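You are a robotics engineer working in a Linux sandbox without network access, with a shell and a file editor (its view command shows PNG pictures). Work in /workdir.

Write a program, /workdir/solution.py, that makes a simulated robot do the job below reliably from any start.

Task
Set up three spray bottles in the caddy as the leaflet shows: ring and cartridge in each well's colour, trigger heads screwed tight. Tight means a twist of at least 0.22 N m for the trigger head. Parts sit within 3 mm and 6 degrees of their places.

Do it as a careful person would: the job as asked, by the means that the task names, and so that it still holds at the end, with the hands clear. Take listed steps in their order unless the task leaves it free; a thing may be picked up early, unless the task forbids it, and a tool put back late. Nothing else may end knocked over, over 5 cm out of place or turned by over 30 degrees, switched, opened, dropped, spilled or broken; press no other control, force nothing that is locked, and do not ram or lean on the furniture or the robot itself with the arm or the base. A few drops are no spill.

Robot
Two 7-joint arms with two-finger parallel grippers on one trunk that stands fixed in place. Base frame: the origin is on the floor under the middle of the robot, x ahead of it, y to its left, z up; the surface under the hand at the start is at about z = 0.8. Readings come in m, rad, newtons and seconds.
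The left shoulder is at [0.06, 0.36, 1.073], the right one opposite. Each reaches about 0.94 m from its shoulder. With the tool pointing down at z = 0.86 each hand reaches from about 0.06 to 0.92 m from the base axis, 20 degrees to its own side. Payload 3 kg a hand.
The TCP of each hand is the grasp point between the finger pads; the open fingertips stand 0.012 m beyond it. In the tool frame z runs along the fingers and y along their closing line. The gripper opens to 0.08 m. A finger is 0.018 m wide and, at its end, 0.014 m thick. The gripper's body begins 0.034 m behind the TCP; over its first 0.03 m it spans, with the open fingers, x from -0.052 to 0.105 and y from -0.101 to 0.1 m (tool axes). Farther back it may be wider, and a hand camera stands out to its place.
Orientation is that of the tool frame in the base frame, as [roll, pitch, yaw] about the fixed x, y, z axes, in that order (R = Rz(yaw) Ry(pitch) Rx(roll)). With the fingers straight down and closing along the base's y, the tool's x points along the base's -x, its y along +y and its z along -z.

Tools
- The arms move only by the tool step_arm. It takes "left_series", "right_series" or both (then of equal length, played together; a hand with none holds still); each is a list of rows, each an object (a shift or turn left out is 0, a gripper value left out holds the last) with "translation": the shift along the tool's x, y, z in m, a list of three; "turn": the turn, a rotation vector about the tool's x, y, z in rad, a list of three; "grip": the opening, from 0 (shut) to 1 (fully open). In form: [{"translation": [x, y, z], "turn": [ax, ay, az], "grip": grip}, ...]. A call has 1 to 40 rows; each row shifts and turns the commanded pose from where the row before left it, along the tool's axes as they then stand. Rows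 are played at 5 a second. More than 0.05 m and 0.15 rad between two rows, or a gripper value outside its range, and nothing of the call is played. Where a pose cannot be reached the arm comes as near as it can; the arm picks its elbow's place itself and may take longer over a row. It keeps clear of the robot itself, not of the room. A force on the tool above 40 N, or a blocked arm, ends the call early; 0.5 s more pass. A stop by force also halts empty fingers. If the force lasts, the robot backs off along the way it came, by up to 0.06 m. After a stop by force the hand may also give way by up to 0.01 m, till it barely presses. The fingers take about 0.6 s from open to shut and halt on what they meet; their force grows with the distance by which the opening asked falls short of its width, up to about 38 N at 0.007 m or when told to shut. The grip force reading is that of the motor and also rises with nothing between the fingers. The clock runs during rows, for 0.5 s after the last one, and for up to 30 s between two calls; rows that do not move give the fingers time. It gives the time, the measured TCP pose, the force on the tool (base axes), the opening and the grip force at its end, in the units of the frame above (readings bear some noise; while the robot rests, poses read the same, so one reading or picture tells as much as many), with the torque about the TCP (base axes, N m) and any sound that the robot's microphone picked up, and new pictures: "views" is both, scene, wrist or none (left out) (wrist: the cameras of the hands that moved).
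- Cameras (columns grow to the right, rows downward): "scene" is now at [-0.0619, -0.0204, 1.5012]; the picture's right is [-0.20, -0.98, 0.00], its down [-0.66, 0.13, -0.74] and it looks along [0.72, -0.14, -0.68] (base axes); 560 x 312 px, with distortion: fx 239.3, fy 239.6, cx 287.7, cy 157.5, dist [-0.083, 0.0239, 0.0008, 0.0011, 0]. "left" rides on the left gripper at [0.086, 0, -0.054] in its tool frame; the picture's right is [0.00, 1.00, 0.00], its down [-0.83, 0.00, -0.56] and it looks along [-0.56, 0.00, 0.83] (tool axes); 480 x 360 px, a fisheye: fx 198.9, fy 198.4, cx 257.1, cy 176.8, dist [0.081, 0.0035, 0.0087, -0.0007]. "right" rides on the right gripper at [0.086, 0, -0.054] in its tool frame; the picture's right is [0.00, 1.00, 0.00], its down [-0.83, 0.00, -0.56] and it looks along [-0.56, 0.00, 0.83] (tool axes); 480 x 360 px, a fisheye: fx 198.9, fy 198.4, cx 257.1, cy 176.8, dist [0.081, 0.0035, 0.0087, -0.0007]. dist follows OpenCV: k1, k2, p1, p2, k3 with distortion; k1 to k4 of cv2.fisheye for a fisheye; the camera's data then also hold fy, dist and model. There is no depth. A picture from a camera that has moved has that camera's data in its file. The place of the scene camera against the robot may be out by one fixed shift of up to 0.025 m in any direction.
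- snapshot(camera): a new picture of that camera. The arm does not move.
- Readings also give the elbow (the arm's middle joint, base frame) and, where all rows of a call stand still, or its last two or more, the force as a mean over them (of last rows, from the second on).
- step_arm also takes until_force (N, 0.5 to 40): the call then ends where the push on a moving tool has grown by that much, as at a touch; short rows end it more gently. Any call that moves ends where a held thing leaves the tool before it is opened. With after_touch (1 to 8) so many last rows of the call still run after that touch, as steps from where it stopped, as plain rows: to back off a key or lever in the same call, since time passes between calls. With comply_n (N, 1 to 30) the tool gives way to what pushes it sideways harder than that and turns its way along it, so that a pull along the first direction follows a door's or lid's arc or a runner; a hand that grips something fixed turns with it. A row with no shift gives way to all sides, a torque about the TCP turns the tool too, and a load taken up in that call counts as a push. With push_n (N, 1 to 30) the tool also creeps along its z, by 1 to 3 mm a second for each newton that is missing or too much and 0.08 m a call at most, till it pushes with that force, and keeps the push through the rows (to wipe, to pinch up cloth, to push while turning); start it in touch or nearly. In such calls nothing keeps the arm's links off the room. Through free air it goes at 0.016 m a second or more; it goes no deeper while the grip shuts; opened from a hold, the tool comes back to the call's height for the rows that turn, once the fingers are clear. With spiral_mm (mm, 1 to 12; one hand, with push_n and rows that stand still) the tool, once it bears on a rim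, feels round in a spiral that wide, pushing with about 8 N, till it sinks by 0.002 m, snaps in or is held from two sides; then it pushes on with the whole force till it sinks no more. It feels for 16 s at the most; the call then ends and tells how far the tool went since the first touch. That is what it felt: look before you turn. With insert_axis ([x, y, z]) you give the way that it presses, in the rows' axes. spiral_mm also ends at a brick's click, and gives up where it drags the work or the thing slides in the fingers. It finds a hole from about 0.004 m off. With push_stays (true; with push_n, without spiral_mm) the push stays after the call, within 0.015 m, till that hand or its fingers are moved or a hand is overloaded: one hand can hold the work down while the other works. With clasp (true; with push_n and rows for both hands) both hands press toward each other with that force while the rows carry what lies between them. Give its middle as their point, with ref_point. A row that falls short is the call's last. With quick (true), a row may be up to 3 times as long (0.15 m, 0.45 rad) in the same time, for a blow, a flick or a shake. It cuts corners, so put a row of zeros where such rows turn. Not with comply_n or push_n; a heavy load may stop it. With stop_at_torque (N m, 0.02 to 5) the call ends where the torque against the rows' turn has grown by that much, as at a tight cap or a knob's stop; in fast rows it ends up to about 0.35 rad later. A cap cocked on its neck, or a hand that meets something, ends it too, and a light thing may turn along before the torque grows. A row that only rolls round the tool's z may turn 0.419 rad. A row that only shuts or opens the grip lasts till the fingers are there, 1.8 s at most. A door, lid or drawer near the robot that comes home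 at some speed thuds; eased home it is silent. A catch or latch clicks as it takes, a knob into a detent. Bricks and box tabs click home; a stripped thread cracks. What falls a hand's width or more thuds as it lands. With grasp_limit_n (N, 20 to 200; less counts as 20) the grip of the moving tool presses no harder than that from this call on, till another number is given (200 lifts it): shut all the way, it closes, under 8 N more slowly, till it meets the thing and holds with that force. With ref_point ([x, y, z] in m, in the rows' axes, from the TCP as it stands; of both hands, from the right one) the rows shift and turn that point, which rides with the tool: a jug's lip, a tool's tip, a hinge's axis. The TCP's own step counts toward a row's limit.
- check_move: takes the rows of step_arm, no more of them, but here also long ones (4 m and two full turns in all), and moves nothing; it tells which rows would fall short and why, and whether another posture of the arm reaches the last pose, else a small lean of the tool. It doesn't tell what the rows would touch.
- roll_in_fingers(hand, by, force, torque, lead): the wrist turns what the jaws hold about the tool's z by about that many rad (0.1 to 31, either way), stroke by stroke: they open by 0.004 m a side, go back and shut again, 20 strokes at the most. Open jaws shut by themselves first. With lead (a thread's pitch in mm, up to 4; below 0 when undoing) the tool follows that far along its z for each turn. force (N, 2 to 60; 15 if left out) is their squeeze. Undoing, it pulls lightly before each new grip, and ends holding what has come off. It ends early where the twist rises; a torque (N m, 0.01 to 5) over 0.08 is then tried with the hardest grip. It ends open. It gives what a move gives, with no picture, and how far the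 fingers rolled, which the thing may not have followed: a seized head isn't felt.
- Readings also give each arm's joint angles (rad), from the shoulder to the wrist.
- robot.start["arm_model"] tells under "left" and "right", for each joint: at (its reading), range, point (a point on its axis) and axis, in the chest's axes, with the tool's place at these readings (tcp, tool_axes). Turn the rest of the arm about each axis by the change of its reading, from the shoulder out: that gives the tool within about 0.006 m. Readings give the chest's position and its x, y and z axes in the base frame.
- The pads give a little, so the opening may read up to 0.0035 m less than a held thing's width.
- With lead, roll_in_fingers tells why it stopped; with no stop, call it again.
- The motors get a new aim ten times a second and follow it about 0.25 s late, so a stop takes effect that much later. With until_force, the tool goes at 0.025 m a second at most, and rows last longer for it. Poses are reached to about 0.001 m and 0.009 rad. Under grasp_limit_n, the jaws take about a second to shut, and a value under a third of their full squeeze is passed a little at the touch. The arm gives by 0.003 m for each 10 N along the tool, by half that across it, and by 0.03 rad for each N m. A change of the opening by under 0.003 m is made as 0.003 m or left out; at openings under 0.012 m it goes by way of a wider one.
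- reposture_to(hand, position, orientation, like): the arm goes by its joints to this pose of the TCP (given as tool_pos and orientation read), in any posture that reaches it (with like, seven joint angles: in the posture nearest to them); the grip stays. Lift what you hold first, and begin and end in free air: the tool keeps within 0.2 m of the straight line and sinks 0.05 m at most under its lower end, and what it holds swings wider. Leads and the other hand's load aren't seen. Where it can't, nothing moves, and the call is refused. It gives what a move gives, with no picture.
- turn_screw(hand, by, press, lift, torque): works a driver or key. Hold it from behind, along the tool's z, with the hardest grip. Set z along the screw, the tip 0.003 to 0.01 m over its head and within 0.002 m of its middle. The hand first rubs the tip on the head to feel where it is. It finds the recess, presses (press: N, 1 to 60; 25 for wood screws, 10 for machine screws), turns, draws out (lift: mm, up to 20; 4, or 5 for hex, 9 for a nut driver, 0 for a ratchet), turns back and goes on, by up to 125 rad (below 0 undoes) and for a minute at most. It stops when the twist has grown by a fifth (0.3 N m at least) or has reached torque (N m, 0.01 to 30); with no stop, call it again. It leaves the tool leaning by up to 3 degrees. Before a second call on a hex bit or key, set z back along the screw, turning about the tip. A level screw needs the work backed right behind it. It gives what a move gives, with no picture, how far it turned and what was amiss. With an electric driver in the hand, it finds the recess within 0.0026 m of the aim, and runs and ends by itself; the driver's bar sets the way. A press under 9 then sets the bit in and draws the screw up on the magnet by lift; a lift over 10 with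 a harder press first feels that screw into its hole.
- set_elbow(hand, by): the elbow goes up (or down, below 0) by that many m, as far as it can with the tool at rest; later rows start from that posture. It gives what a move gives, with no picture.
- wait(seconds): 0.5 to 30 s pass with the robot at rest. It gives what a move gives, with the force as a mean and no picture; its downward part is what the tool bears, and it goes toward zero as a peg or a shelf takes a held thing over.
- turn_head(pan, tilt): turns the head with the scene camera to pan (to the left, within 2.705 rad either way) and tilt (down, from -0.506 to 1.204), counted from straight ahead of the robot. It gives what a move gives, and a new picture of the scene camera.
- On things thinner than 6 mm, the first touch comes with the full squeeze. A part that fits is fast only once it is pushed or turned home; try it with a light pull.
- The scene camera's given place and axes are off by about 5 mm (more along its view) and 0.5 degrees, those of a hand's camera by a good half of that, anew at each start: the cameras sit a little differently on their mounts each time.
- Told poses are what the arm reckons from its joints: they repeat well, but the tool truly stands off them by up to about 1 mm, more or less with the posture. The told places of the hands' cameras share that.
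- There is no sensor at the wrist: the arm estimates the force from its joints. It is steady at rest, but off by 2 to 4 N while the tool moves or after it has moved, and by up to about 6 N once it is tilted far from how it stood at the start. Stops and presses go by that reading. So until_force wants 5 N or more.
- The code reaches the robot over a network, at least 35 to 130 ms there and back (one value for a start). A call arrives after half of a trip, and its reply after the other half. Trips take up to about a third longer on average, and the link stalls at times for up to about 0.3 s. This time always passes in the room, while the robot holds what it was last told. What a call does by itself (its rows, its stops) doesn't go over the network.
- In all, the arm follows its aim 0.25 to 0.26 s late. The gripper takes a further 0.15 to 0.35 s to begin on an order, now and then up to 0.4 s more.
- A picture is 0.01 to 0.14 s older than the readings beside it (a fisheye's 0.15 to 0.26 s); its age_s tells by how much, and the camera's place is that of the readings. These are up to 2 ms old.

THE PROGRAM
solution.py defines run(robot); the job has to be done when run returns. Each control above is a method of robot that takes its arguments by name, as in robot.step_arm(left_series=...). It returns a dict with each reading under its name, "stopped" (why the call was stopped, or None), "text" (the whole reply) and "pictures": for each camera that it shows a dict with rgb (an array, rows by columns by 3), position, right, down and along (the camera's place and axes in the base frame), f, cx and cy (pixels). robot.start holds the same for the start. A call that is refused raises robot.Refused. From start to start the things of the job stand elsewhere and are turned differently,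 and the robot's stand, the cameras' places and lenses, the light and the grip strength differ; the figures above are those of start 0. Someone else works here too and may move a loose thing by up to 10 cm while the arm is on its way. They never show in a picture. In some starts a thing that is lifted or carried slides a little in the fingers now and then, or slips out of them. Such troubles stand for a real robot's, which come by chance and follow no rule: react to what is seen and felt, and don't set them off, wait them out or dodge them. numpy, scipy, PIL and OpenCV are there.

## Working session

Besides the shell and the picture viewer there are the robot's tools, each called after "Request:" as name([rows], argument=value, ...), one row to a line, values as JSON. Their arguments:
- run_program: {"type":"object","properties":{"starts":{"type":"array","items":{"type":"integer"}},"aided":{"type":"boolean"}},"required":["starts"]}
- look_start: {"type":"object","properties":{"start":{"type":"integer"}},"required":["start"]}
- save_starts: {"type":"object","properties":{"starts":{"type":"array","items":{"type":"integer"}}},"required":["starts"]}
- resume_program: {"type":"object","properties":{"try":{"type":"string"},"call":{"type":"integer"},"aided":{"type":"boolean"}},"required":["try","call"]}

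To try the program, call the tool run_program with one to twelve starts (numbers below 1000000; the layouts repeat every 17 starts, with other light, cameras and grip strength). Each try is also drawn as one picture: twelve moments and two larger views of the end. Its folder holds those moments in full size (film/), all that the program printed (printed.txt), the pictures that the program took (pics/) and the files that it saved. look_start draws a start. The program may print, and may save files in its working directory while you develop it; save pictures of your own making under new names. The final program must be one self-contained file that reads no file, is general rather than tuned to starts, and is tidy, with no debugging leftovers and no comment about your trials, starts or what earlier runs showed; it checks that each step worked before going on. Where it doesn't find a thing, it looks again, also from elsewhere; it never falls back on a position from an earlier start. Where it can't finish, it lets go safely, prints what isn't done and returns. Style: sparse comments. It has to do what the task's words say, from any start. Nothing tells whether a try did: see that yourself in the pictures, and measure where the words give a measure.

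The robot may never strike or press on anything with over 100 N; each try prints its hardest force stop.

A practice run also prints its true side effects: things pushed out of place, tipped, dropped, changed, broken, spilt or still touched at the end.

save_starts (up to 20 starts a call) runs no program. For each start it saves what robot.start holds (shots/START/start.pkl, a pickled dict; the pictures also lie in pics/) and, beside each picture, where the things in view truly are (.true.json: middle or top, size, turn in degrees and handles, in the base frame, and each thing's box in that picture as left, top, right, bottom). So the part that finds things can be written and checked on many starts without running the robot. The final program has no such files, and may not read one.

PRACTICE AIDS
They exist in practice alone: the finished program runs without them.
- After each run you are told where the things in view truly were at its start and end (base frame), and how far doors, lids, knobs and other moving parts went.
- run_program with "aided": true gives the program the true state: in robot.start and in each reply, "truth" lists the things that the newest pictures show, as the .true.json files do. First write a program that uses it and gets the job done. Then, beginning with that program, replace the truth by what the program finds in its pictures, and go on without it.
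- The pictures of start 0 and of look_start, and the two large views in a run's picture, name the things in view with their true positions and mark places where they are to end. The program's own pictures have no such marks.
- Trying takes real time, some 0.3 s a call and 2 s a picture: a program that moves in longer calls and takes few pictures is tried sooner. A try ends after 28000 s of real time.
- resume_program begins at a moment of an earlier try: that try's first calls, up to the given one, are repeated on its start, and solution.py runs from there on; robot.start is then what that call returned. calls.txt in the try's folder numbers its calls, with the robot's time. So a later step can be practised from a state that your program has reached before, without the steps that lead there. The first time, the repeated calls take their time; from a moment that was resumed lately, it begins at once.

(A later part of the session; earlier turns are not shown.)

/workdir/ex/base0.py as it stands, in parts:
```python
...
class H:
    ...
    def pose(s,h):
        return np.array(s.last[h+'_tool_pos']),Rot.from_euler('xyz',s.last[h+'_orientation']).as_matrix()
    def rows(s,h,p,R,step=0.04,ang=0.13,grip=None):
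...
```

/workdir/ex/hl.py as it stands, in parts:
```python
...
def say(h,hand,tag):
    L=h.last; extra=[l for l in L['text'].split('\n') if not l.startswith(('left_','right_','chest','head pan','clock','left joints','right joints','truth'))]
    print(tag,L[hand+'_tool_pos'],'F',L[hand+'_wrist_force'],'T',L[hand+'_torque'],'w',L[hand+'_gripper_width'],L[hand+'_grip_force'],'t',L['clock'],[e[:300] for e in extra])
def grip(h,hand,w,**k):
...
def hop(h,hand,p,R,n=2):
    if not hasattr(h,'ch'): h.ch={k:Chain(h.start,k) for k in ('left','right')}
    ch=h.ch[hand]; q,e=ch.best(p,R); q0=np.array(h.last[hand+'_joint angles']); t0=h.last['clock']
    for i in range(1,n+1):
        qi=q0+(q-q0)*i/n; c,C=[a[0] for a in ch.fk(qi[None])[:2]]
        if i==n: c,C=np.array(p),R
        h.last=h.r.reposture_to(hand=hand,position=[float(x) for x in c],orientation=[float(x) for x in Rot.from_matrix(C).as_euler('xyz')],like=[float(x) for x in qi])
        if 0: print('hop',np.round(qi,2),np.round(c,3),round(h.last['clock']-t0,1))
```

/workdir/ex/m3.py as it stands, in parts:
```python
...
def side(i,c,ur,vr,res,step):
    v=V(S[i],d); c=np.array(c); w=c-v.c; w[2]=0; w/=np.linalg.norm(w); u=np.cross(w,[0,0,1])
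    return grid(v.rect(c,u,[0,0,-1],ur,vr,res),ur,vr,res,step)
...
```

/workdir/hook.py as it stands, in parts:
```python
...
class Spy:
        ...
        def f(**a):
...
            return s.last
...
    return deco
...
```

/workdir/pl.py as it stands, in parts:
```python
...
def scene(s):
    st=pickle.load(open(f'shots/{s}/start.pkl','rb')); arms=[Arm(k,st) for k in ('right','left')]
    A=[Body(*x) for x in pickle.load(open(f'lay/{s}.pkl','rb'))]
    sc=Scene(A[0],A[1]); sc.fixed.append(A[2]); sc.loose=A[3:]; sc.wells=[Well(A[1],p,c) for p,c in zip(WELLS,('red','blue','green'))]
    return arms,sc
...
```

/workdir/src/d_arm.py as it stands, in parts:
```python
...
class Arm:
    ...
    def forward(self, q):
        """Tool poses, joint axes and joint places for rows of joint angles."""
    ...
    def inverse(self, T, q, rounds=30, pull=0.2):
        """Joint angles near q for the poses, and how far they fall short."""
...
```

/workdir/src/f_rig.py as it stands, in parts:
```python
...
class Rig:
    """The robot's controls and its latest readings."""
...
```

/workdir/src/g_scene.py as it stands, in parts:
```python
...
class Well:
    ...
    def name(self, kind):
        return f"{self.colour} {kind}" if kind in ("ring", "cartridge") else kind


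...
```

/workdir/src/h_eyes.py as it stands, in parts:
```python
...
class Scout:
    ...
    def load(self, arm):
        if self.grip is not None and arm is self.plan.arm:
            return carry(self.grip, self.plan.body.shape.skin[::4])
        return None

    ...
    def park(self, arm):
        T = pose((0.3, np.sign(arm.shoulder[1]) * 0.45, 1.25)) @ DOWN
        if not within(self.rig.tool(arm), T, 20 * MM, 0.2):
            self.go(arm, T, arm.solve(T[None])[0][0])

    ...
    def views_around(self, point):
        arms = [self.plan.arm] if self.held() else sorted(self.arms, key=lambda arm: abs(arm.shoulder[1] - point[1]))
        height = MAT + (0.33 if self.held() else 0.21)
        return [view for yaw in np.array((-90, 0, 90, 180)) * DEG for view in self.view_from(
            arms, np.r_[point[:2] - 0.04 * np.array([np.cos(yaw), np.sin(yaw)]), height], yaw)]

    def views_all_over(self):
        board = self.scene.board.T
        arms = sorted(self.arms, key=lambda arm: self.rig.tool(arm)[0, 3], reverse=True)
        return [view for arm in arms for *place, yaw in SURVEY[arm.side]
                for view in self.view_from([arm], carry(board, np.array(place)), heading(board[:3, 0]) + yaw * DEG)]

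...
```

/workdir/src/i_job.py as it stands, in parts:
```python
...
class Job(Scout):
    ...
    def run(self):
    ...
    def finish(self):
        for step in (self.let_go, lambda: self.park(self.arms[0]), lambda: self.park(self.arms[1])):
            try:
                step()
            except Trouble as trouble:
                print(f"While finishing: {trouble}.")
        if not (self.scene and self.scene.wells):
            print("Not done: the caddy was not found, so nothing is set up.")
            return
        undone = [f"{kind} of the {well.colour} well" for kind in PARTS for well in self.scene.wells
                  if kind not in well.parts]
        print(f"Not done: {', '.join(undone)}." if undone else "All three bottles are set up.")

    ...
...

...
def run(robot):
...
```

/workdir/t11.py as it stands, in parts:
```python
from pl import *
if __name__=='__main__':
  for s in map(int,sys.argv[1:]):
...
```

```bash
        plan = plan or next(filter(None, map(self.unblock, bodies)), None)
        if not plan:
            raise Trouble(f"no {kind} is in reach" if bodies else f"a {kind} is missing")
        return plan

    def direct(self, body, world):
        return plan_move(self.arms, world, body, self.scene.goal_for(self.arms, world, body))

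    def graspable(self, body, world):
        holds = rough_holds(self.arms, world, body)
        return any(reach(arm, world, body.T[None], holds, holds.cost)[0].min(initial=np.inf) < 7 for arm in self.arms)

    def stays_in_reach(self, body):
        if body not in self.clear and not body.moves:
            later = self.scene.later(body)
            plan = self.direct(body, later)
            if not (plan and plan.cost < EASY or self.graspable(body, later)):
                return False
        self.clear.add(body)
        return True

    def aside(self, body, avoid=()):
        """A plan that moves the body to a better place on the mat."""
        if body.moves > 2:
            return None
        world, goal = self.scene.world(body), self.scene.layby_for(self.arms, body, avoid)
        plan = plan_move(self.arms, world, body, goal)
        if goal and (not plan or plan.cost > goal.cost.min() + 9):
            plan = cheapest([plan, plan_move(self.arms, world, body, goal, rough_holds(self.arms, world, body))])
        if plan:
            plan.cost += 6 * body.moves
        return plan

    def unblock(self, body):
        """A plan that moves away a neighbour which keeps the hand from the body."""
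        others = sorted((other for other in self.scene.loose if other is not body and not standing(other)),
                        key=lambda other: np.linalg.norm(other.centre - body.centre))
        around = body.centre + MM * lathe((50, 0), (100, 0), sides=16)
        for count in range(1, min(len(others), 3) + 1):
            if self.graspable(body, self.scene.world(body, *others[:count])):
                return next(filter(None, (self.aside(other, [around]) for other in others[count - 1::-1])), None)
        return None

    # Taking a part

    def holding(self):
        return abs(self.rig.width(self.plan.arm) - self.plan.width + 1.5 * MM) < min(6 * MM, 0.6 * self.plan.width)

    def take(self, plan):
        rig, scene, arm, body = self.rig, self.scene, plan.arm, plan.body
        self.plan, self.focus, self.tries, body.T = plan, body.centre, 0, plan.pick
        way = way_out(arm, scene.world(), body.T @ plan.hold, plan.opening)[0]
        self.travel(arm, way[-1], plan.q_pick)
        rig.grip(arm, plan.opening)
        for stop in way[::-1]:
            if stop is not way[-1] and rig.slide(arm, [body.T @ inv(plan.pick) @ stop], until_force=10):
                raise Trouble(f"something is in the way above the {body.name}")
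            self.aim(body, rig.look(arm))
        T = body.T @ plan.hold
        if rig.slide(arm, [T], until_force=10) and apart(rig.tool(arm), T)[0] > 2.5 * MM:
            raise Trouble(f"the hand met something on its way to the {body.name}")
        short = (inv(rig.tool(arm)) @ T)[:3, 3] * (1, 0, 1)
        rig.play(arm, [{"grip": 0.0}])
        if not self.holding():
            rig.grip(arm, plan.opening)
            raise Trouble(f"the fingers missed the {body.name}")
        self.grip = pose(short) @ inv(plan.shut)
        scene.loose.remove(body)
        if standing(body):
            if rig.slide(arm, [shift(Z, h) @ rig.tool(arm) for h in (25 * MM, MOUTH["post"] + 25 * MM)], until_force=12):
                raise Trouble("the head does not come out of its post")
        else:
            self.withdraw(arm)

    def aim(self, body, view):
        """Corrects the pose of the part that the hand is about to take."""
        slack = FLAT * (1, 1, 1, 1, 1, 1 if SPINS[body.kind] <= 4 or lean(body.T) > 10 * DEG else 0.001)
        T = self.track(body, [view], slack)
        if T is None or not within(T, body.T, 12 * MM, 8 * DEG):
            raise Trouble(f"the {body.name} is no longer where it was")
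        body.T = T

    def withdraw(self, arm, check=True):
        """Gets the hand, with what it holds, out into the open."""
        way = way_out(arm, self.scene.world(), self.rig.tool(arm), self.rig.width(arm), self.load(arm))[0]
        stopped = self.rig.slide(arm, way, until_force=12)
        if check and (stopped or self.held() and not self.holding()):
            raise Trouble(f"the {arm.side} hand was stopped or lost its part on the way up")

    # Putting it down

    def replan(self):
        """Plans anew where to put the part in the hand: on to its goal, else somewhere safe."""
        scene, old, body = self.scene, self.plan, self.plan.body
        world, hold = scene.world(), inv(self.grip)[None]
        holds = Holds(hold, hold, np.array([old.width]), np.array([old.opening]), np.zeros(1), old.rough)
        goals = [scene.goal_for(self.arms, world, body)] * (self.tries < 4 and not old.rough and old.goal.kind != "mat")
        goals.append(scene.post_goal(self.arms, world) if standing(body) else scene.layby_for(self.arms, body))
        for goal in filter(None, goals):
            cost, q = reach(old.arm, world, goal.poses, holds, goal.cost[:, None], goal.rise)
            if np.isfinite(cost.min()):
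                old.goal, old.place, old.q_place = goal, goal.poses[cost.argmin()], q[cost.argmin(), 0]
                return
        old.goal, old.place, old.q_place = Goal("mat", [body.T], 10 * MM), body.T, old.q_pick

    def deliver(self):
        if self.tries:
            self.replan()
        self.tries += 1
        rig, scene, plan = self.rig, self.scene, self.plan
        arm, body, goal = plan.arm, plan.body, plan.goal
        self.focus = carry(plan.place, body.shape.centre)
        self.travel(arm, shift(Z, goal.rise) @ plan.place @ inv(self.grip), plan.q_place)
        self.lower(plan)
        if goal.kind == "well" and body.kind == "head":
            self.screw(arm, scene.well_at(plan.place))
        body.T = rig.tool(arm) @ self.grip
        rig.play(arm, [{"grip": float(plan.opening / Rig.SPAN)}, {}])
        self.grip = None
        if goal.kind == "well":
            well = scene.well_at(plan.place)
            body.T = well.seat(body.kind)
            well.parts[body.kind] = body
        else:
            body.T = plan.place
            body.moves += goal.kind == "mat"
            scene.loose.append(body)
        self.withdraw(arm)
        self.confirm(body, goal, rig.look(arm))

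    def confirm(self, body, goal, view):
        T = self.track(body, [view], SEATED if goal.kind == "well" and body.kind != "head" else FLAT)
        if T is None:
            raise Trouble(f"the {body.name} is not where it was put")
        body.T = T

    def check_grip(self, view):
        """Finds out whether the part has slid in the fingers."""
        body = self.plan.body.at(view.tool @ self.grip)
        if not self.holding():
            raise Trouble(f"the {body.name} slipped out of the fingers")
        seen = body.at(body.T)
        fit([seen], [view], IN_HAND, COARSE, frame=view.tool)
        seen.score = support(seen, [view])
        grip = inv(view.tool) @ seen.T
        if seen.score > support(body, [view]) + 0.03 and (body.kind == "head" or not within(grip, self.grip, 1.5 * MM, 2 * DEG)):
            self.grip = grip

    def anchored(self, plan, view):
        """The place of the plan, corrected by where the view shows what takes the part."""
        scene = self.scene
        if plan.goal.kind == "mat":
            return plan.place
        anchor = scene.board if plan.goal.kind == "post" else scene.caddy
        T = self.track(anchor, [view], FLAT * 0.2)
        if T is None:
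            raise Trouble(f"the {anchor.name} is no longer where it was")
        place = T @ inv(anchor.T) @ plan.place
        if anchor is scene.board:
            anchor.T = T
            return place
        scene.move_caddy(T)
        bottle = scene.well_at(place).parts.get("bottle")
        T = bottle and self.track(bottle, [view], SEATED)
        if T is not None:
            place, bottle.T = T @ inv(bottle.T) @ place, T
        return place

    def lower(self, plan):
        """Lowers the part in the hand into its place."""
        rig, arm, goal = self.rig, plan.arm, plan.goal
        for _ in range(3):
            view = rig.look(arm)
            self.check_grip(view)
            plan.place = self.anchored(plan, view)
            T = plan.place @ inv(self.grip)
            over = shift(Z, goal.mouth + 5 * MM) @ T
            if not rig.slide(arm, [over], until_force=8):
                heights = (goal.mouth + 5 * MM, goal.mouth - 5 * MM, min(20 * MM, goal.mouth - 5 * MM), -0.5 * MM)
                rig.slide(arm, [shift(Z, h) @ T for h in heights], MM * np.array([5, 2.5, 5, 3]), until_force=7)
            if rig.tool(arm)[2, 3] - T[2, 3] < (8 * MM if goal.kind == "mat" else 2.5 * MM):
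                return
            rig.slide(arm, [shift(Z, 8 * MM) @ rig.tool(arm), shift(Z, goal.rise) @ T], 20 * MM)
        raise Trouble(f"the {plan.body.name} does not go into its place")

    # Screwing a head on

    def regrip(self, arm, height):
        """Lets go of the head, turns the hand back by half a turn above it, and takes it again at the height."""
        now = self.rig.tool(arm)[2, 3]
        rows = [{"grip": 0.5}, {}, {}] + [{"translation": [0, 0, (now - height - 34 * MM) / 2]}] * 2 + [{}]
        rows += [{"turn": [0, 0, -np.pi / 8]}] * 8 + [{}] + [{"translation": [0, 0, 34 * MM / 3]}] * 3 + [{}, {"grip": 0.0}]
        if self.rig.play(arm, rows) or not self.holding():
            raise Trouble("the fingers lost the head while screwing it on")

    def twist(self, arm, angle, step, **options):
        """Turns the head clockwise under a light push; tells how far it went and whether it was stopped."""
        before, count = self.rig.joints(arm)[6], int(angle / step) + 1
        stopped = self.rig.play(arm, [{"turn": [0, 0, angle / count]}] * count, push_n=10, **options)
        return self.rig.joints(arm)[6] - before, stopped

    def tighten(self, arm):
        """Turns on in small steps while the twist grows; tells whether it got tight."""
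        for step in range(6):
            self.rig.play(arm, [{"turn": [0, 0, 1.7 * DEG]}, {}, {}], push_n=10)
            torque = self.rig.read(arm, "torque")[2]
            if torque > TIGHT or torque < 0.1 * step:
                return torque > TIGHT
        return False

    def screw(self, arm, well):
        rig, scene, turned = self.rig, self.scene, 0.0
        seat = well.seat("head")[2, 3] + HOLDS["standing head"].T[0, 2, 3]
        while turned < scene.thread + 2 * np.pi:
            room, quick = arm.high[6] - 0.13 - rig.joints(arm)[6], scene.thread - 35 * DEG - turned
            if room < (0.15 if quick > 0.1 else 0.8):
                self.regrip(arm, seat + THREAD_TRAVEL * max(1 - turned / scene.thread, 0))
                continue
            angle, step = (min(room, quick), 0.2) if quick > 0.1 else (min(room - 0.3, 1.5), 0.05)
            gone, stopped = self.twist(arm, angle, step, stop_at_torque=0.3)
            turned += gone
            if stopped and self.tighten(arm):
                return
        raise Trouble("the head does not get tight")


def run(robot):
    Job(robot).run()
E
cat > hook.py <<'E'


# ======== dev hooks
import os, pickle, time, traceback
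np.set_printoptions(suppress=True, linewidth=200, precision=1)
LOG = open("log.txt", "w"); SHOTS = []; STATES = []; CALLS = [0]; JOB = [None]; T0 = time.process_time()
def log(*a): print(f"[{CALLS[0]} {JOB[0].rig.now['clock']:.0f}s c{time.process_time()-T0:.0f}]", *a, file=LOG, flush=True)
class Spy:
    def __init__(s, r): s.r, s.start, s.Refused, s.last = r, r.start, r.Refused, None
    def __getattr__(s, k):
        def f(**a):
            CALLS[0] += 1
            try: s.last = getattr(s.r, k)(**a)
            except s.Refused as e: log("  refused", k, str(e)[:100]); raise
            extra = [l[:110] for l in s.last["text"].split("\n") if "sound" in l or "heard" in l]
            if s.last["stopped"] or extra: log("  stop:", k, (s.last["stopped"] or "")[:90], *extra)
            return s.last
        return f
def rel(p): return np.round((p[:3] - JOB[0].scene.board.T[:3, 3]) * 1000).astype(int)
def truth_err(b):
    tr = JOB[0].rig.robot.last.get("truth") or []
    key = {"caddy": "bottle caddy", "board": "bottle caddy board", "bottle": "square bottle", "head": "trigger head"}.get(b.name)
    tr = [t for t in tr if (t["name"] == key if key else t["name"].startswith(b.name.split()[0]) and t["name"].endswith(b.kind))]
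    if not tr: return ""
    t = min(tr, key=lambda t: np.linalg.norm(b.centre - t["centre"]))
    d = (b.centre - t["centre"]) * 1000
    return f"err{d[:2] if b.name == 'board' else d} tilt {lean(b.T)/DEG:.0f}/{t['tilt']} yaw {t['yaw']}"
def diff(a, b):
    return f"{(a[:3, 3] - b[:3, 3]) * 1000} {rotvec(a[:3, :3] @ b[:3, :3].T) / DEG}"
def hook(cls, name):
    def deco(f):
        old = getattr(cls, name); setattr(cls, name, lambda self, *a, **k: f(old, self, *a, **k))
    return deco
def dump(job):
    sc = job.scene; B = lambda b: (b.name, b.T.copy(), b.moves)
    return dict(call=CALLS[0], board=B(sc.board), fixed=[B(b) for b in sc.fixed], loose=[B(b) for b in sc.loose], zones=sc.zones, thread=sc.thread,
                wells=[(w.place, w.colour, [B(b) for b in w.parts.values()]) for w in sc.wells], mounts=[a.mount.copy() for a in job.arms])
def undump(d):
    def B(x):
        b = Body(x[0], x[1]); b.moves = x[2]; return b
    fixed = [B(x) for x in d["fixed"]]; sc = Scene(B(d["board"]), fixed[0]); sc.fixed, sc.zones, sc.thread = fixed, d["zones"], d["thread"]
    sc.loose = [B(x) for x in d["loose"]]
    for place, colour, parts in d["wells"]:
        w = Well(sc.caddy, place, colour); w.parts = {b.kind: b for b in map(B, parts)}; sc.wells.append(w)
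    return sc
@hook(Rig, "look")
def _(old, self, arm):
    v = old(self, arm); r = self.robot.last; p = dict(r["pictures"][arm.side]); job = JOB[0]
    p["rgb"] = cv2.imencode(".png", np.asarray(p["rgb"]))[1]
    SHOTS.append(dict(picture=p, tool=v.tool, width=self.width(arm), hand=arm.side, call=CALLS[0], truth=r.get("truth"), scene=job.scene and dump(job),
                      held=job.held() and (job.plan.body.name, job.grip.copy())))
    return v
@hook(Job, "choose")
def _(old, self):
    STATES.append(dump(self)); pickle.dump((STATES, SHOTS), open("dev.pkl", "wb"))
    p = old(self); T, P = p.pick @ p.hold, p.place @ p.shut
    log(f"PLAN {p.body.name} {rel(p.body.centre)} -> {p.goal.kind} {rel(p.place[:, 3])} {p.arm.side} cost {p.cost:.0f} rough {p.rough} w{p.width*1000:.0f} o{p.opening*1000:.0f} z{p.hold[2,3]*1000:.0f} tilt {180-lean(T)/DEG:.0f}/{180-lean(P)/DEG:.0f}")
    return p
@hook(Scout, "find_parts")
def _(old, self, *a):
    old(self, *a); sc = self.scene
    log("FOUND", *[f"{b.name[0]}{b.kind[0].upper()}{rel(b.centre)[:2]}t{lean(b.T)/DEG:.0f}:{b.score:.2f}" for b in sc.loose], "missing", sc.missing(*self.held()), "fixed", len(sc.fixed))
@hook(Scout, "track")
def _(old, self, body, views, *a):
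    T = old(self, body, views, *a)
    log(f"  track {body.name} #{len(SHOTS)-1} s{body.score:.2f}", "NONE" if T is None else f"d{(carry(T, body.shape.centre) - body.centre)[:2]*1000} {rotvec(T[:3,:3]@body.T[:3,:3].T)[2]/DEG:.1f}", truth_err(body.at(body.T if T is None else T)))
    return T
@hook(Job, "check_grip")
def _(old, self, view):
    b = self.plan.body.at(view.tool @ self.grip); s = b.at(b.T); fit([s], [view], IN_HAND, COARSE, frame=view.tool); g = self.grip
    old(self, view)
    log(f"  grip #{len(SHOTS)-1} w{self.rig.width(self.plan.arm)*1000:.1f} s{support(b,[view]):.2f}>{support(s,[view]):.2f}", diff(inv(view.tool) @ s.T, g), "USED" if g is not self.grip else "", truth_err(b.at(view.tool @ self.grip)))
@hook(Rig, "slide")
def _(old, self, arm, poses, *a, **k):
    r = old(self, arm, poses, *a, **k)
    if r or apart(self.tool(arm), poses[-1])[0] > 1.5 * MM: log("  slide off", diff(self.tool(arm), poses[-1]), self.read(arm, "wrist_force"))
    return r
@hook(Job, "twist")
def _(old, self, arm, *a, **k):
    r = old(self, arm, *a, **k); log(f"  twist {r[0]/DEG:.0f} z{self.rig.tool(arm)[2,3]:.4f} tq {self.rig.read(arm,'torque')[2]:.2f} w{self.rig.width(arm)*1000:.1f}"); return r
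@hook(Job, "tighten")
def _(old, self, arm):
    c = CALLS[0]; r = old(self, arm); log(f"  tighten {r} steps {CALLS[0]-c} tq {self.rig.read(arm,'torque')[2]:.2f}"); return r
_init = Trouble.__init__
def _t(self, *a): _init(self, *a); log("TROUBLE", *a)
Trouble.__init__ = _t
def run(robot):
    spy = Spy(robot)
    if "arm_model" not in robot.start:
        import glob
        name, call = open("/workdir/resume.txt").read().split(); start = pickle.load(open(f"/workdir/runs/{name}/start.pkl", "rb"))
        spy.start = start; job = JOB[0] = Job(spy); job.rig.now = robot.start; CALLS[0] = int(call)
        d = [d for d in pickle.load(open(f"/workdir/runs/{name}/dev.pkl", "rb"))[0] if d["call"] == int(call)][0]
        job.scene = undump(d)
        for arm, m in zip(job.arms, d["mounts"]): arm.mount[:] = m
    else:
        start = {k: v for k, v in robot.start.items() if k != "pictures"}; job = JOB[0] = Job(spy)
    pickle.dump(start, open("start.pkl", "wb"))
    try: job.run(); log("END")
    except Exception: log(traceback.format_exc()); print(traceback.format_exc()[-600:])
    finally: pickle.dump((STATES, SHOTS), open("dev.pkl", "wb"))
E
cat > build.sh <<'E'
cd /workdir; cat src/*.py > solution.py; [ "$1" = final ] || cat hook.py >> solution.py; python -m py_compile solution.py
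E
sh build.sh; head -5 runs/020_start8/calls.txt; env | grep -i thread
```

```text
/dev/vda        252G  1.8G   80G   3% /
1 2.2 s reposture_to
2 3.6 s step_arm
3 5.3 s reposture_to
4 6.9 s reposture_to
5 7.7 s step_arm
```

```bash
cd /workdir
cat > mock.py <<'E'
from pl import *
import warnings,traceback
class Mock:
    class Refused(Exception): pass
    def __init__(s,start):
        s.start=start; s.now={k:v for k,v in start.items() if k not in('pictures',)}; s.A={k:Arm(k,start) for k in('left','right')}; s.n=0; s.short=0
    def set(s,h,q):
        T=s.A[h].forward(q[None])[0][0]; s.now[h+'_joint angles']=q; s.now[h+'_tool_pos']=T[:3,3]; s.now[h+'_orientation']=Rotation.from_matrix(T[:3,:3]).as_euler('xyz')
    def out(s,stop=None): s.n+=1; return dict(s.now,stopped=stop)
    def reposture_to(s,hand,position,orientation,like): s.set(hand,np.array(like)); return s.out()
    def wait(s,seconds): return s.out()
    def step_arm(s,**k):
        h='left' if 'left_series' in k else 'right'; a=s.A[h]; q=np.array(s.now[h+'_joint angles']); T=a.forward(q[None])[0][0]
        for i,r in enumerate(k[h+'_series']):
            t,w=np.array(r.get('translation',[0,0,0.])),np.array(r.get('turn',[0,0,0.]))
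            assert np.linalg.norm(t)<=.05 and np.linalg.norm(w)<=(.419 if not w[:2].any() and not t.any() else .15),r
            T=T@twist(np.r_[t,w])
            if 'grip' in r: assert 0<=r['grip']<=1; s.now[h+'_gripper_width']=r['grip']*.08 or s.job.plan.width-.0015
            if t.any(): q,e=a.inverse(T[None],q[None],5,0); q=q[0]; s.short=max(s.short,e[0])
            else: q=q+np.eye(7)[6]*w[2]
        s.set(h,q); return s.out('torque' if 'stop_at_torque' in k and abs(k[h+'_series'][0]['turn'][2])<.06 else None)
class J(Job):
    def survey(self):
        for arm in self.arms: self.park(arm)
        self.scene=self.given; self.scene.zones=[]; self.views_all_over()
    def track(self,body,*a): return body.T
    def check_grip(self,v): pass
    def tighten(self,arm): return True
    def review(self,around=None): self.views_all_over() if around is None else self.views_around(around)
    def choose(self):
        t=time.time(); p=super().choose(); self.tc+=time.time()-t; T,P=p.pick@p.hold,p.place@p.shut
        rel=lambda x:'(%d,%d)'%tuple((x-self.scene.board.T[:3,3])[:2]*1000)
        if p.goal.kind!='well' or p.cost>12: self.o+=f' {p.body.name[0]}{p.body.kind[0].upper()}{rel(p.body.centre)}>{p.goal.kind}{rel(p.place[:3,3]) if p.goal.kind=="mat" else ""}{p.arm.side[0]}{"R%d"%(p.width*1000) if p.rough else ""} c{p.cost:.0f};'
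        return p
Rig.look=lambda self,arm:None
warnings.simplefilter('ignore')
if __name__=='__main__':
  for s in map(int,sys.argv[1:]):
    arms,sc=scene(s); r=Mock(pickle.load(open(f'shots/{s}/start.pkl','rb'))); j=r.job=J(r); j.given=sc; j.o=''; j.tc=0; t=time.time()
    import io,contextlib; f=io.StringIO()
    with contextlib.redirect_stdout(f):
        try: j.run()
        except Exception: print(traceback.format_exc()[-700:])
    L=f.getvalue().strip().split('\n'); L=list(dict.fromkeys(L))
    print(f'== {s} calls {r.n} short {r.short*1000:.1f} {time.time()-t:.0f}s ({j.tc:.0f})',j.o,'|'.join(L).replace('All three bottles are set up.','OK'),flush=True)
E
export OMP_NUM_THREADS=1; python mock.py 14 & python mock.py 10; wait
```

```text
== 10 calls 266 short 0.0 74s (55)  hH(100,-216)>postr c6; hH(-142,112)>mat(-135,-130)rR59 c10; hH(-109,-202)>postr c4; hH(106,237)>mat(-74,389)l c13; hH(-48,316)>postr c4; OK
== 14 calls 283 short 0.0 116s (97)  bB(-117,448)>mat(-110,-329)rR27 c5; hH(42,259)>postr c5; hH(153,-95)>mat(-86,-194)rR4 c11; hH(-19,-233)>postr c4; hH(38,65)>mat(-46,-212)rR4 c15; hH(29,-225)>postr c4; OK
```

Request:
run_program(starts=[10,16], aided=true)

```text
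start 10: the program ran to its end; ended at 3951 s after 1650 calls; force stops 0; side effects: none; picture: runs/021_start10/film.png
truly, at the start (base frame, m): square bottle middle [0.521, 0.127, 0.87], turned -12.0 degrees; red code ring middle [0.639, -0.444, 0.818], turned -171.0 degrees; red refill cartridge middle [0.519, -0.535, 0.836], turned 51.0 degrees; square bottle middle [0.63, 0.197, 0.87], turned 165.0 degrees; blue code ring middle [0.814, -0.491, 0.818], turned -126.0 degrees; blue refill cartridge middle [0.738, -0.294, 0.836], turned -16.0 degrees; square bottle middle [0.767, -0.104, 0.87], turned -45.0 degrees; green code ring middle [0.684, -0.56, 0.818], turned 104.0 degrees; green refill cartridge middle [0.741, -0.602, 0.812], turned -5.0 degrees; trigger head middle [0.528, -0.066, 0.836], turned 59.0 degrees; trigger head middle [0.777, 0.058, 0.833], turned 0.0 degrees; trigger head middle [0.771, -0.396, 0.836], turned 170.0 degrees; bottle caddy middle [0.635, -0.18, 0.833], turned -90.0 degrees; bottle caddy leaflet middle [0.658, 0.472, 0.933], turned -96.0 degrees; bottle caddy board middle [0.67, -0.18, 0.863], turned -90.0 degrees
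truly, at the end (base frame, m): square bottle middle [0.635, -0.28, 0.874], turned 0.0 degrees; red code ring middle [0.636, -0.08, 0.908], turned -126.0 degrees; red refill cartridge middle [0.636, -0.08, 0.911], turned 29.0 degrees; square bottle middle [0.636, -0.08, 0.874], turned -1.0 degrees; blue code ring middle [0.636, -0.181, 0.908], turned -130.0 degrees; blue refill cartridge middle [0.635, -0.18, 0.911], turned -139.0 degrees; square bottle middle [0.636, -0.18, 0.874], turned 0.0 degrees; green code ring middle [0.635, -0.28, 0.908], turned 176.0 degrees; green refill cartridge middle [0.635, -0.281, 0.911], turned 118.0 degrees; trigger head middle [0.528, -0.066, 0.836], turned 59.0 degrees; trigger head middle [0.777, 0.058, 0.833], turned 0.0 degrees; trigger head middle [0.771, -0.396, 0.836], turned 170.0 degrees
truly, parts that move: blue trigger turns from 0 (shut) to 30 (open) degrees: -0 at the start, -0 to -0 on the way, -0 at the end; top drawer slides from 0 (shut) to 475 (open) mm: 0 at the start, 0 to 0 on the way, 0 at the end; right double base unit door turns from 0 (shut) to 108 (open) degrees: 0 at the start, 0 to 0 on the way, 0 at the end; kitchen cleaner trigger turns from 0 (shut) to 20 (open) degrees: -0 at the start, -0 to -0 on the way, -0 at the end; soap dispenser pump slides from 0 (shut) to 13 (open) mm: -0 at the start, -0 to -0 on the way, -0 at the end
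Trying again: the green cartridge is not where it was put.
Trying again: a cartridge is missing.
Trying again: a ring is missing.
Trying again: a bottle is missing.
Trying again: a bottle is missing.
Trying again: a bottle is missing.
Trying again: a bottle is missing.
Trying again: a bottle is missing.
Trying again: a bottle is missing.
Trying again: a bottle is missing.
Trying again: a bottle is missing.
Trying again: a bottle is missing.
Trying again: a bottle is missing.
Trying again: a bottle is missing.
Trying again: a bottle is missing.
Trying again: a bottle is missing.
Not done: bottle of the red well, ring of the red well, cartridge of the red well, cartridge of the blue well, cartridge of the green well, head of the red well, head of the blue well, head of the green well.

start 16: the program ran to its end; ended at 3581 s after 1693 calls; force stops 0; side effects: none; picture: runs/021_start16/film.png
truly, at the start (base frame, m): square bottle middle [0.495, 0.008, 0.87], turned 96.0 degrees; red code ring middle [0.451, -0.38, 0.815], turned -73.0 degrees; red refill cartridge middle [0.66, -0.091, 0.836], turned -175.0 degrees; square bottle middle [0.714, 0.146, 0.87], turned 108.0 degrees; blue code ring middle [0.753, -0.506, 0.818], turned 120.0 degrees; blue refill cartridge middle [0.465, -0.273, 0.836], turned 122.0 degrees; square bottle middle [0.491, 0.176, 0.87], turned 7.0 degrees; green code ring middle [0.734, -0.413, 0.818], turned 163.0 degrees; green refill cartridge middle [0.482, -0.216, 0.836], turned -149.0 degrees; trigger head middle [0.683, -0.216, 0.836], turned -110.0 degrees; trigger head middle [0.591, 0.125, 0.836], turned -28.0 degrees; trigger head middle [0.62, -0.371, 0.836], turned 166.0 degrees; bottle caddy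 middle [0.585, -0.13, 0.833], turned -90.0 degrees; bottle caddy board middle [0.62, -0.13, 0.863], turned -90.0 degrees; bottle caddy leaflet middle [0.604, 0.539, 0.933], turned -93.0 degrees; measuring jug middle [0.925, 0.25, 0.872], turned 110.0 degrees
truly, at the end (base frame, m): square bottle middle [0.585, -0.23, 0.874], turned 90.0 degrees; red code ring middle [0.586, -0.03, 0.908], turned -33.0 degrees; red refill cartridge middle [0.586, -0.03, 0.911], turned 101.0 degrees; square bottle middle [0.586, -0.03, 0.874], turned 90.0 degrees; blue code ring middle [0.585, -0.13, 0.908], turned 169.0 degrees; blue refill cartridge middle [0.585, -0.129, 0.911], turned 64.0 degrees; square bottle middle [0.585, -0.13, 0.874], turned 1.0 degrees; green code ring middle [0.585, -0.23, 0.908], turned -106.0 degrees; green refill cartridge middle [0.584, -0.23, 0.911], turned 171.0 degrees; trigger head middle [0.683, -0.216, 0.836], turned -110.0 degrees; trigger head middle [0.591, 0.125, 0.836], turned -28.0 degrees; trigger head middle [0.62, -0.371, 0.836], turned 166.0 degrees
truly, parts that move: blue trigger turns from 0 (shut) to 30 (open) degrees: -0 at the start, -0 to -0 on the way, -0 at the end; left double base unit door turns from 0 (shut) to 108 (open) degrees: 0 at the start, 0 to 0 on the way, 0 at the end; top drawer slides from 0 (shut) to 475 (open) mm: 0 at the start, 0 to 0 on the way, 0 at the end; kitchen cleaner trigger turns from 0 (shut) to 20 (open) degrees: -0 at the start, -0 to -0 on the way, -0 at the end; right double base unit door turns from 0 (shut) to 108 (open) degrees: 0 at the start, 0 to 0 on the way, 0 at the end; blue nozzle turns from 0 (shut) to 90 (open) degrees: 0 at the start, 0 to 0 on the way, 0 at the end
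Trying again: the red cartridge is not where it was put.
Trying again: a cartridge is missing.
Trying again: a cartridge is missing.
Trying again: a cartridge is missing.
Trying again: a cartridge is missing.
Trying again: a cartridge is missing.
Trying again: a cartridge is missing.
Trying again: a cartridge is missing.
Trying again: a cartridge is missing.
Trying again: a cartridge is missing.
Trying again: a cartridge is missing.
Trying again: a cartridge is missing.
Trying again: a cartridge is missing.
Trying again: a cartridge is missing.
Trying again: a cartridge is missing.
Trying again: a cartridge is missing.
Not done: cartridge of the red well, cartridge of the blue well, cartridge of the green well, head of the red well, head of the blue well, head of the green well.
```

```bash
cd /workdir && ls && wc -l src/*.py hook.py && cat build.sh && ls runs | tail -20
```

```text
__pycache__
both.sh
build.sh
dev.py
dims.py
ex
hook.py
lay
mk.py
mk2.py
mock.py
pics
pl.py
runs
shots
solution.py
src
start0
t1.py
t10.py
t11.py
t12.py
t13.py
t2.py
t3.py
t4.py
t5.py
t6.py
t7.py
t8.py
t9.py
tr.py
v
vw.py
  259 src/a_geom.py
  172 src/b_vision.py
  224 src/c_search.py
  154 src/d_arm.py
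  273 src/e_plan.py
   84 src/f_rig.py
   97 src/g_scene.py
  173 src/h_eyes.py
  308 src/i_job.py
  101 hook.py
 1845 total
cd /workdir; cat src/*.py > solution.py; [ "$1" = final ] || cat hook.py >> solution.py; python -m py_compile solution.py
017_start14
018_start0
018_start1
018_start14
018_start7
019_start10
019_start11
019_start12
019_start13
019_start15
019_start16
019_start2
019_start3
019_start5
019_start6
019_start8
019_start9
020_start8
021_start10
021_start16
```

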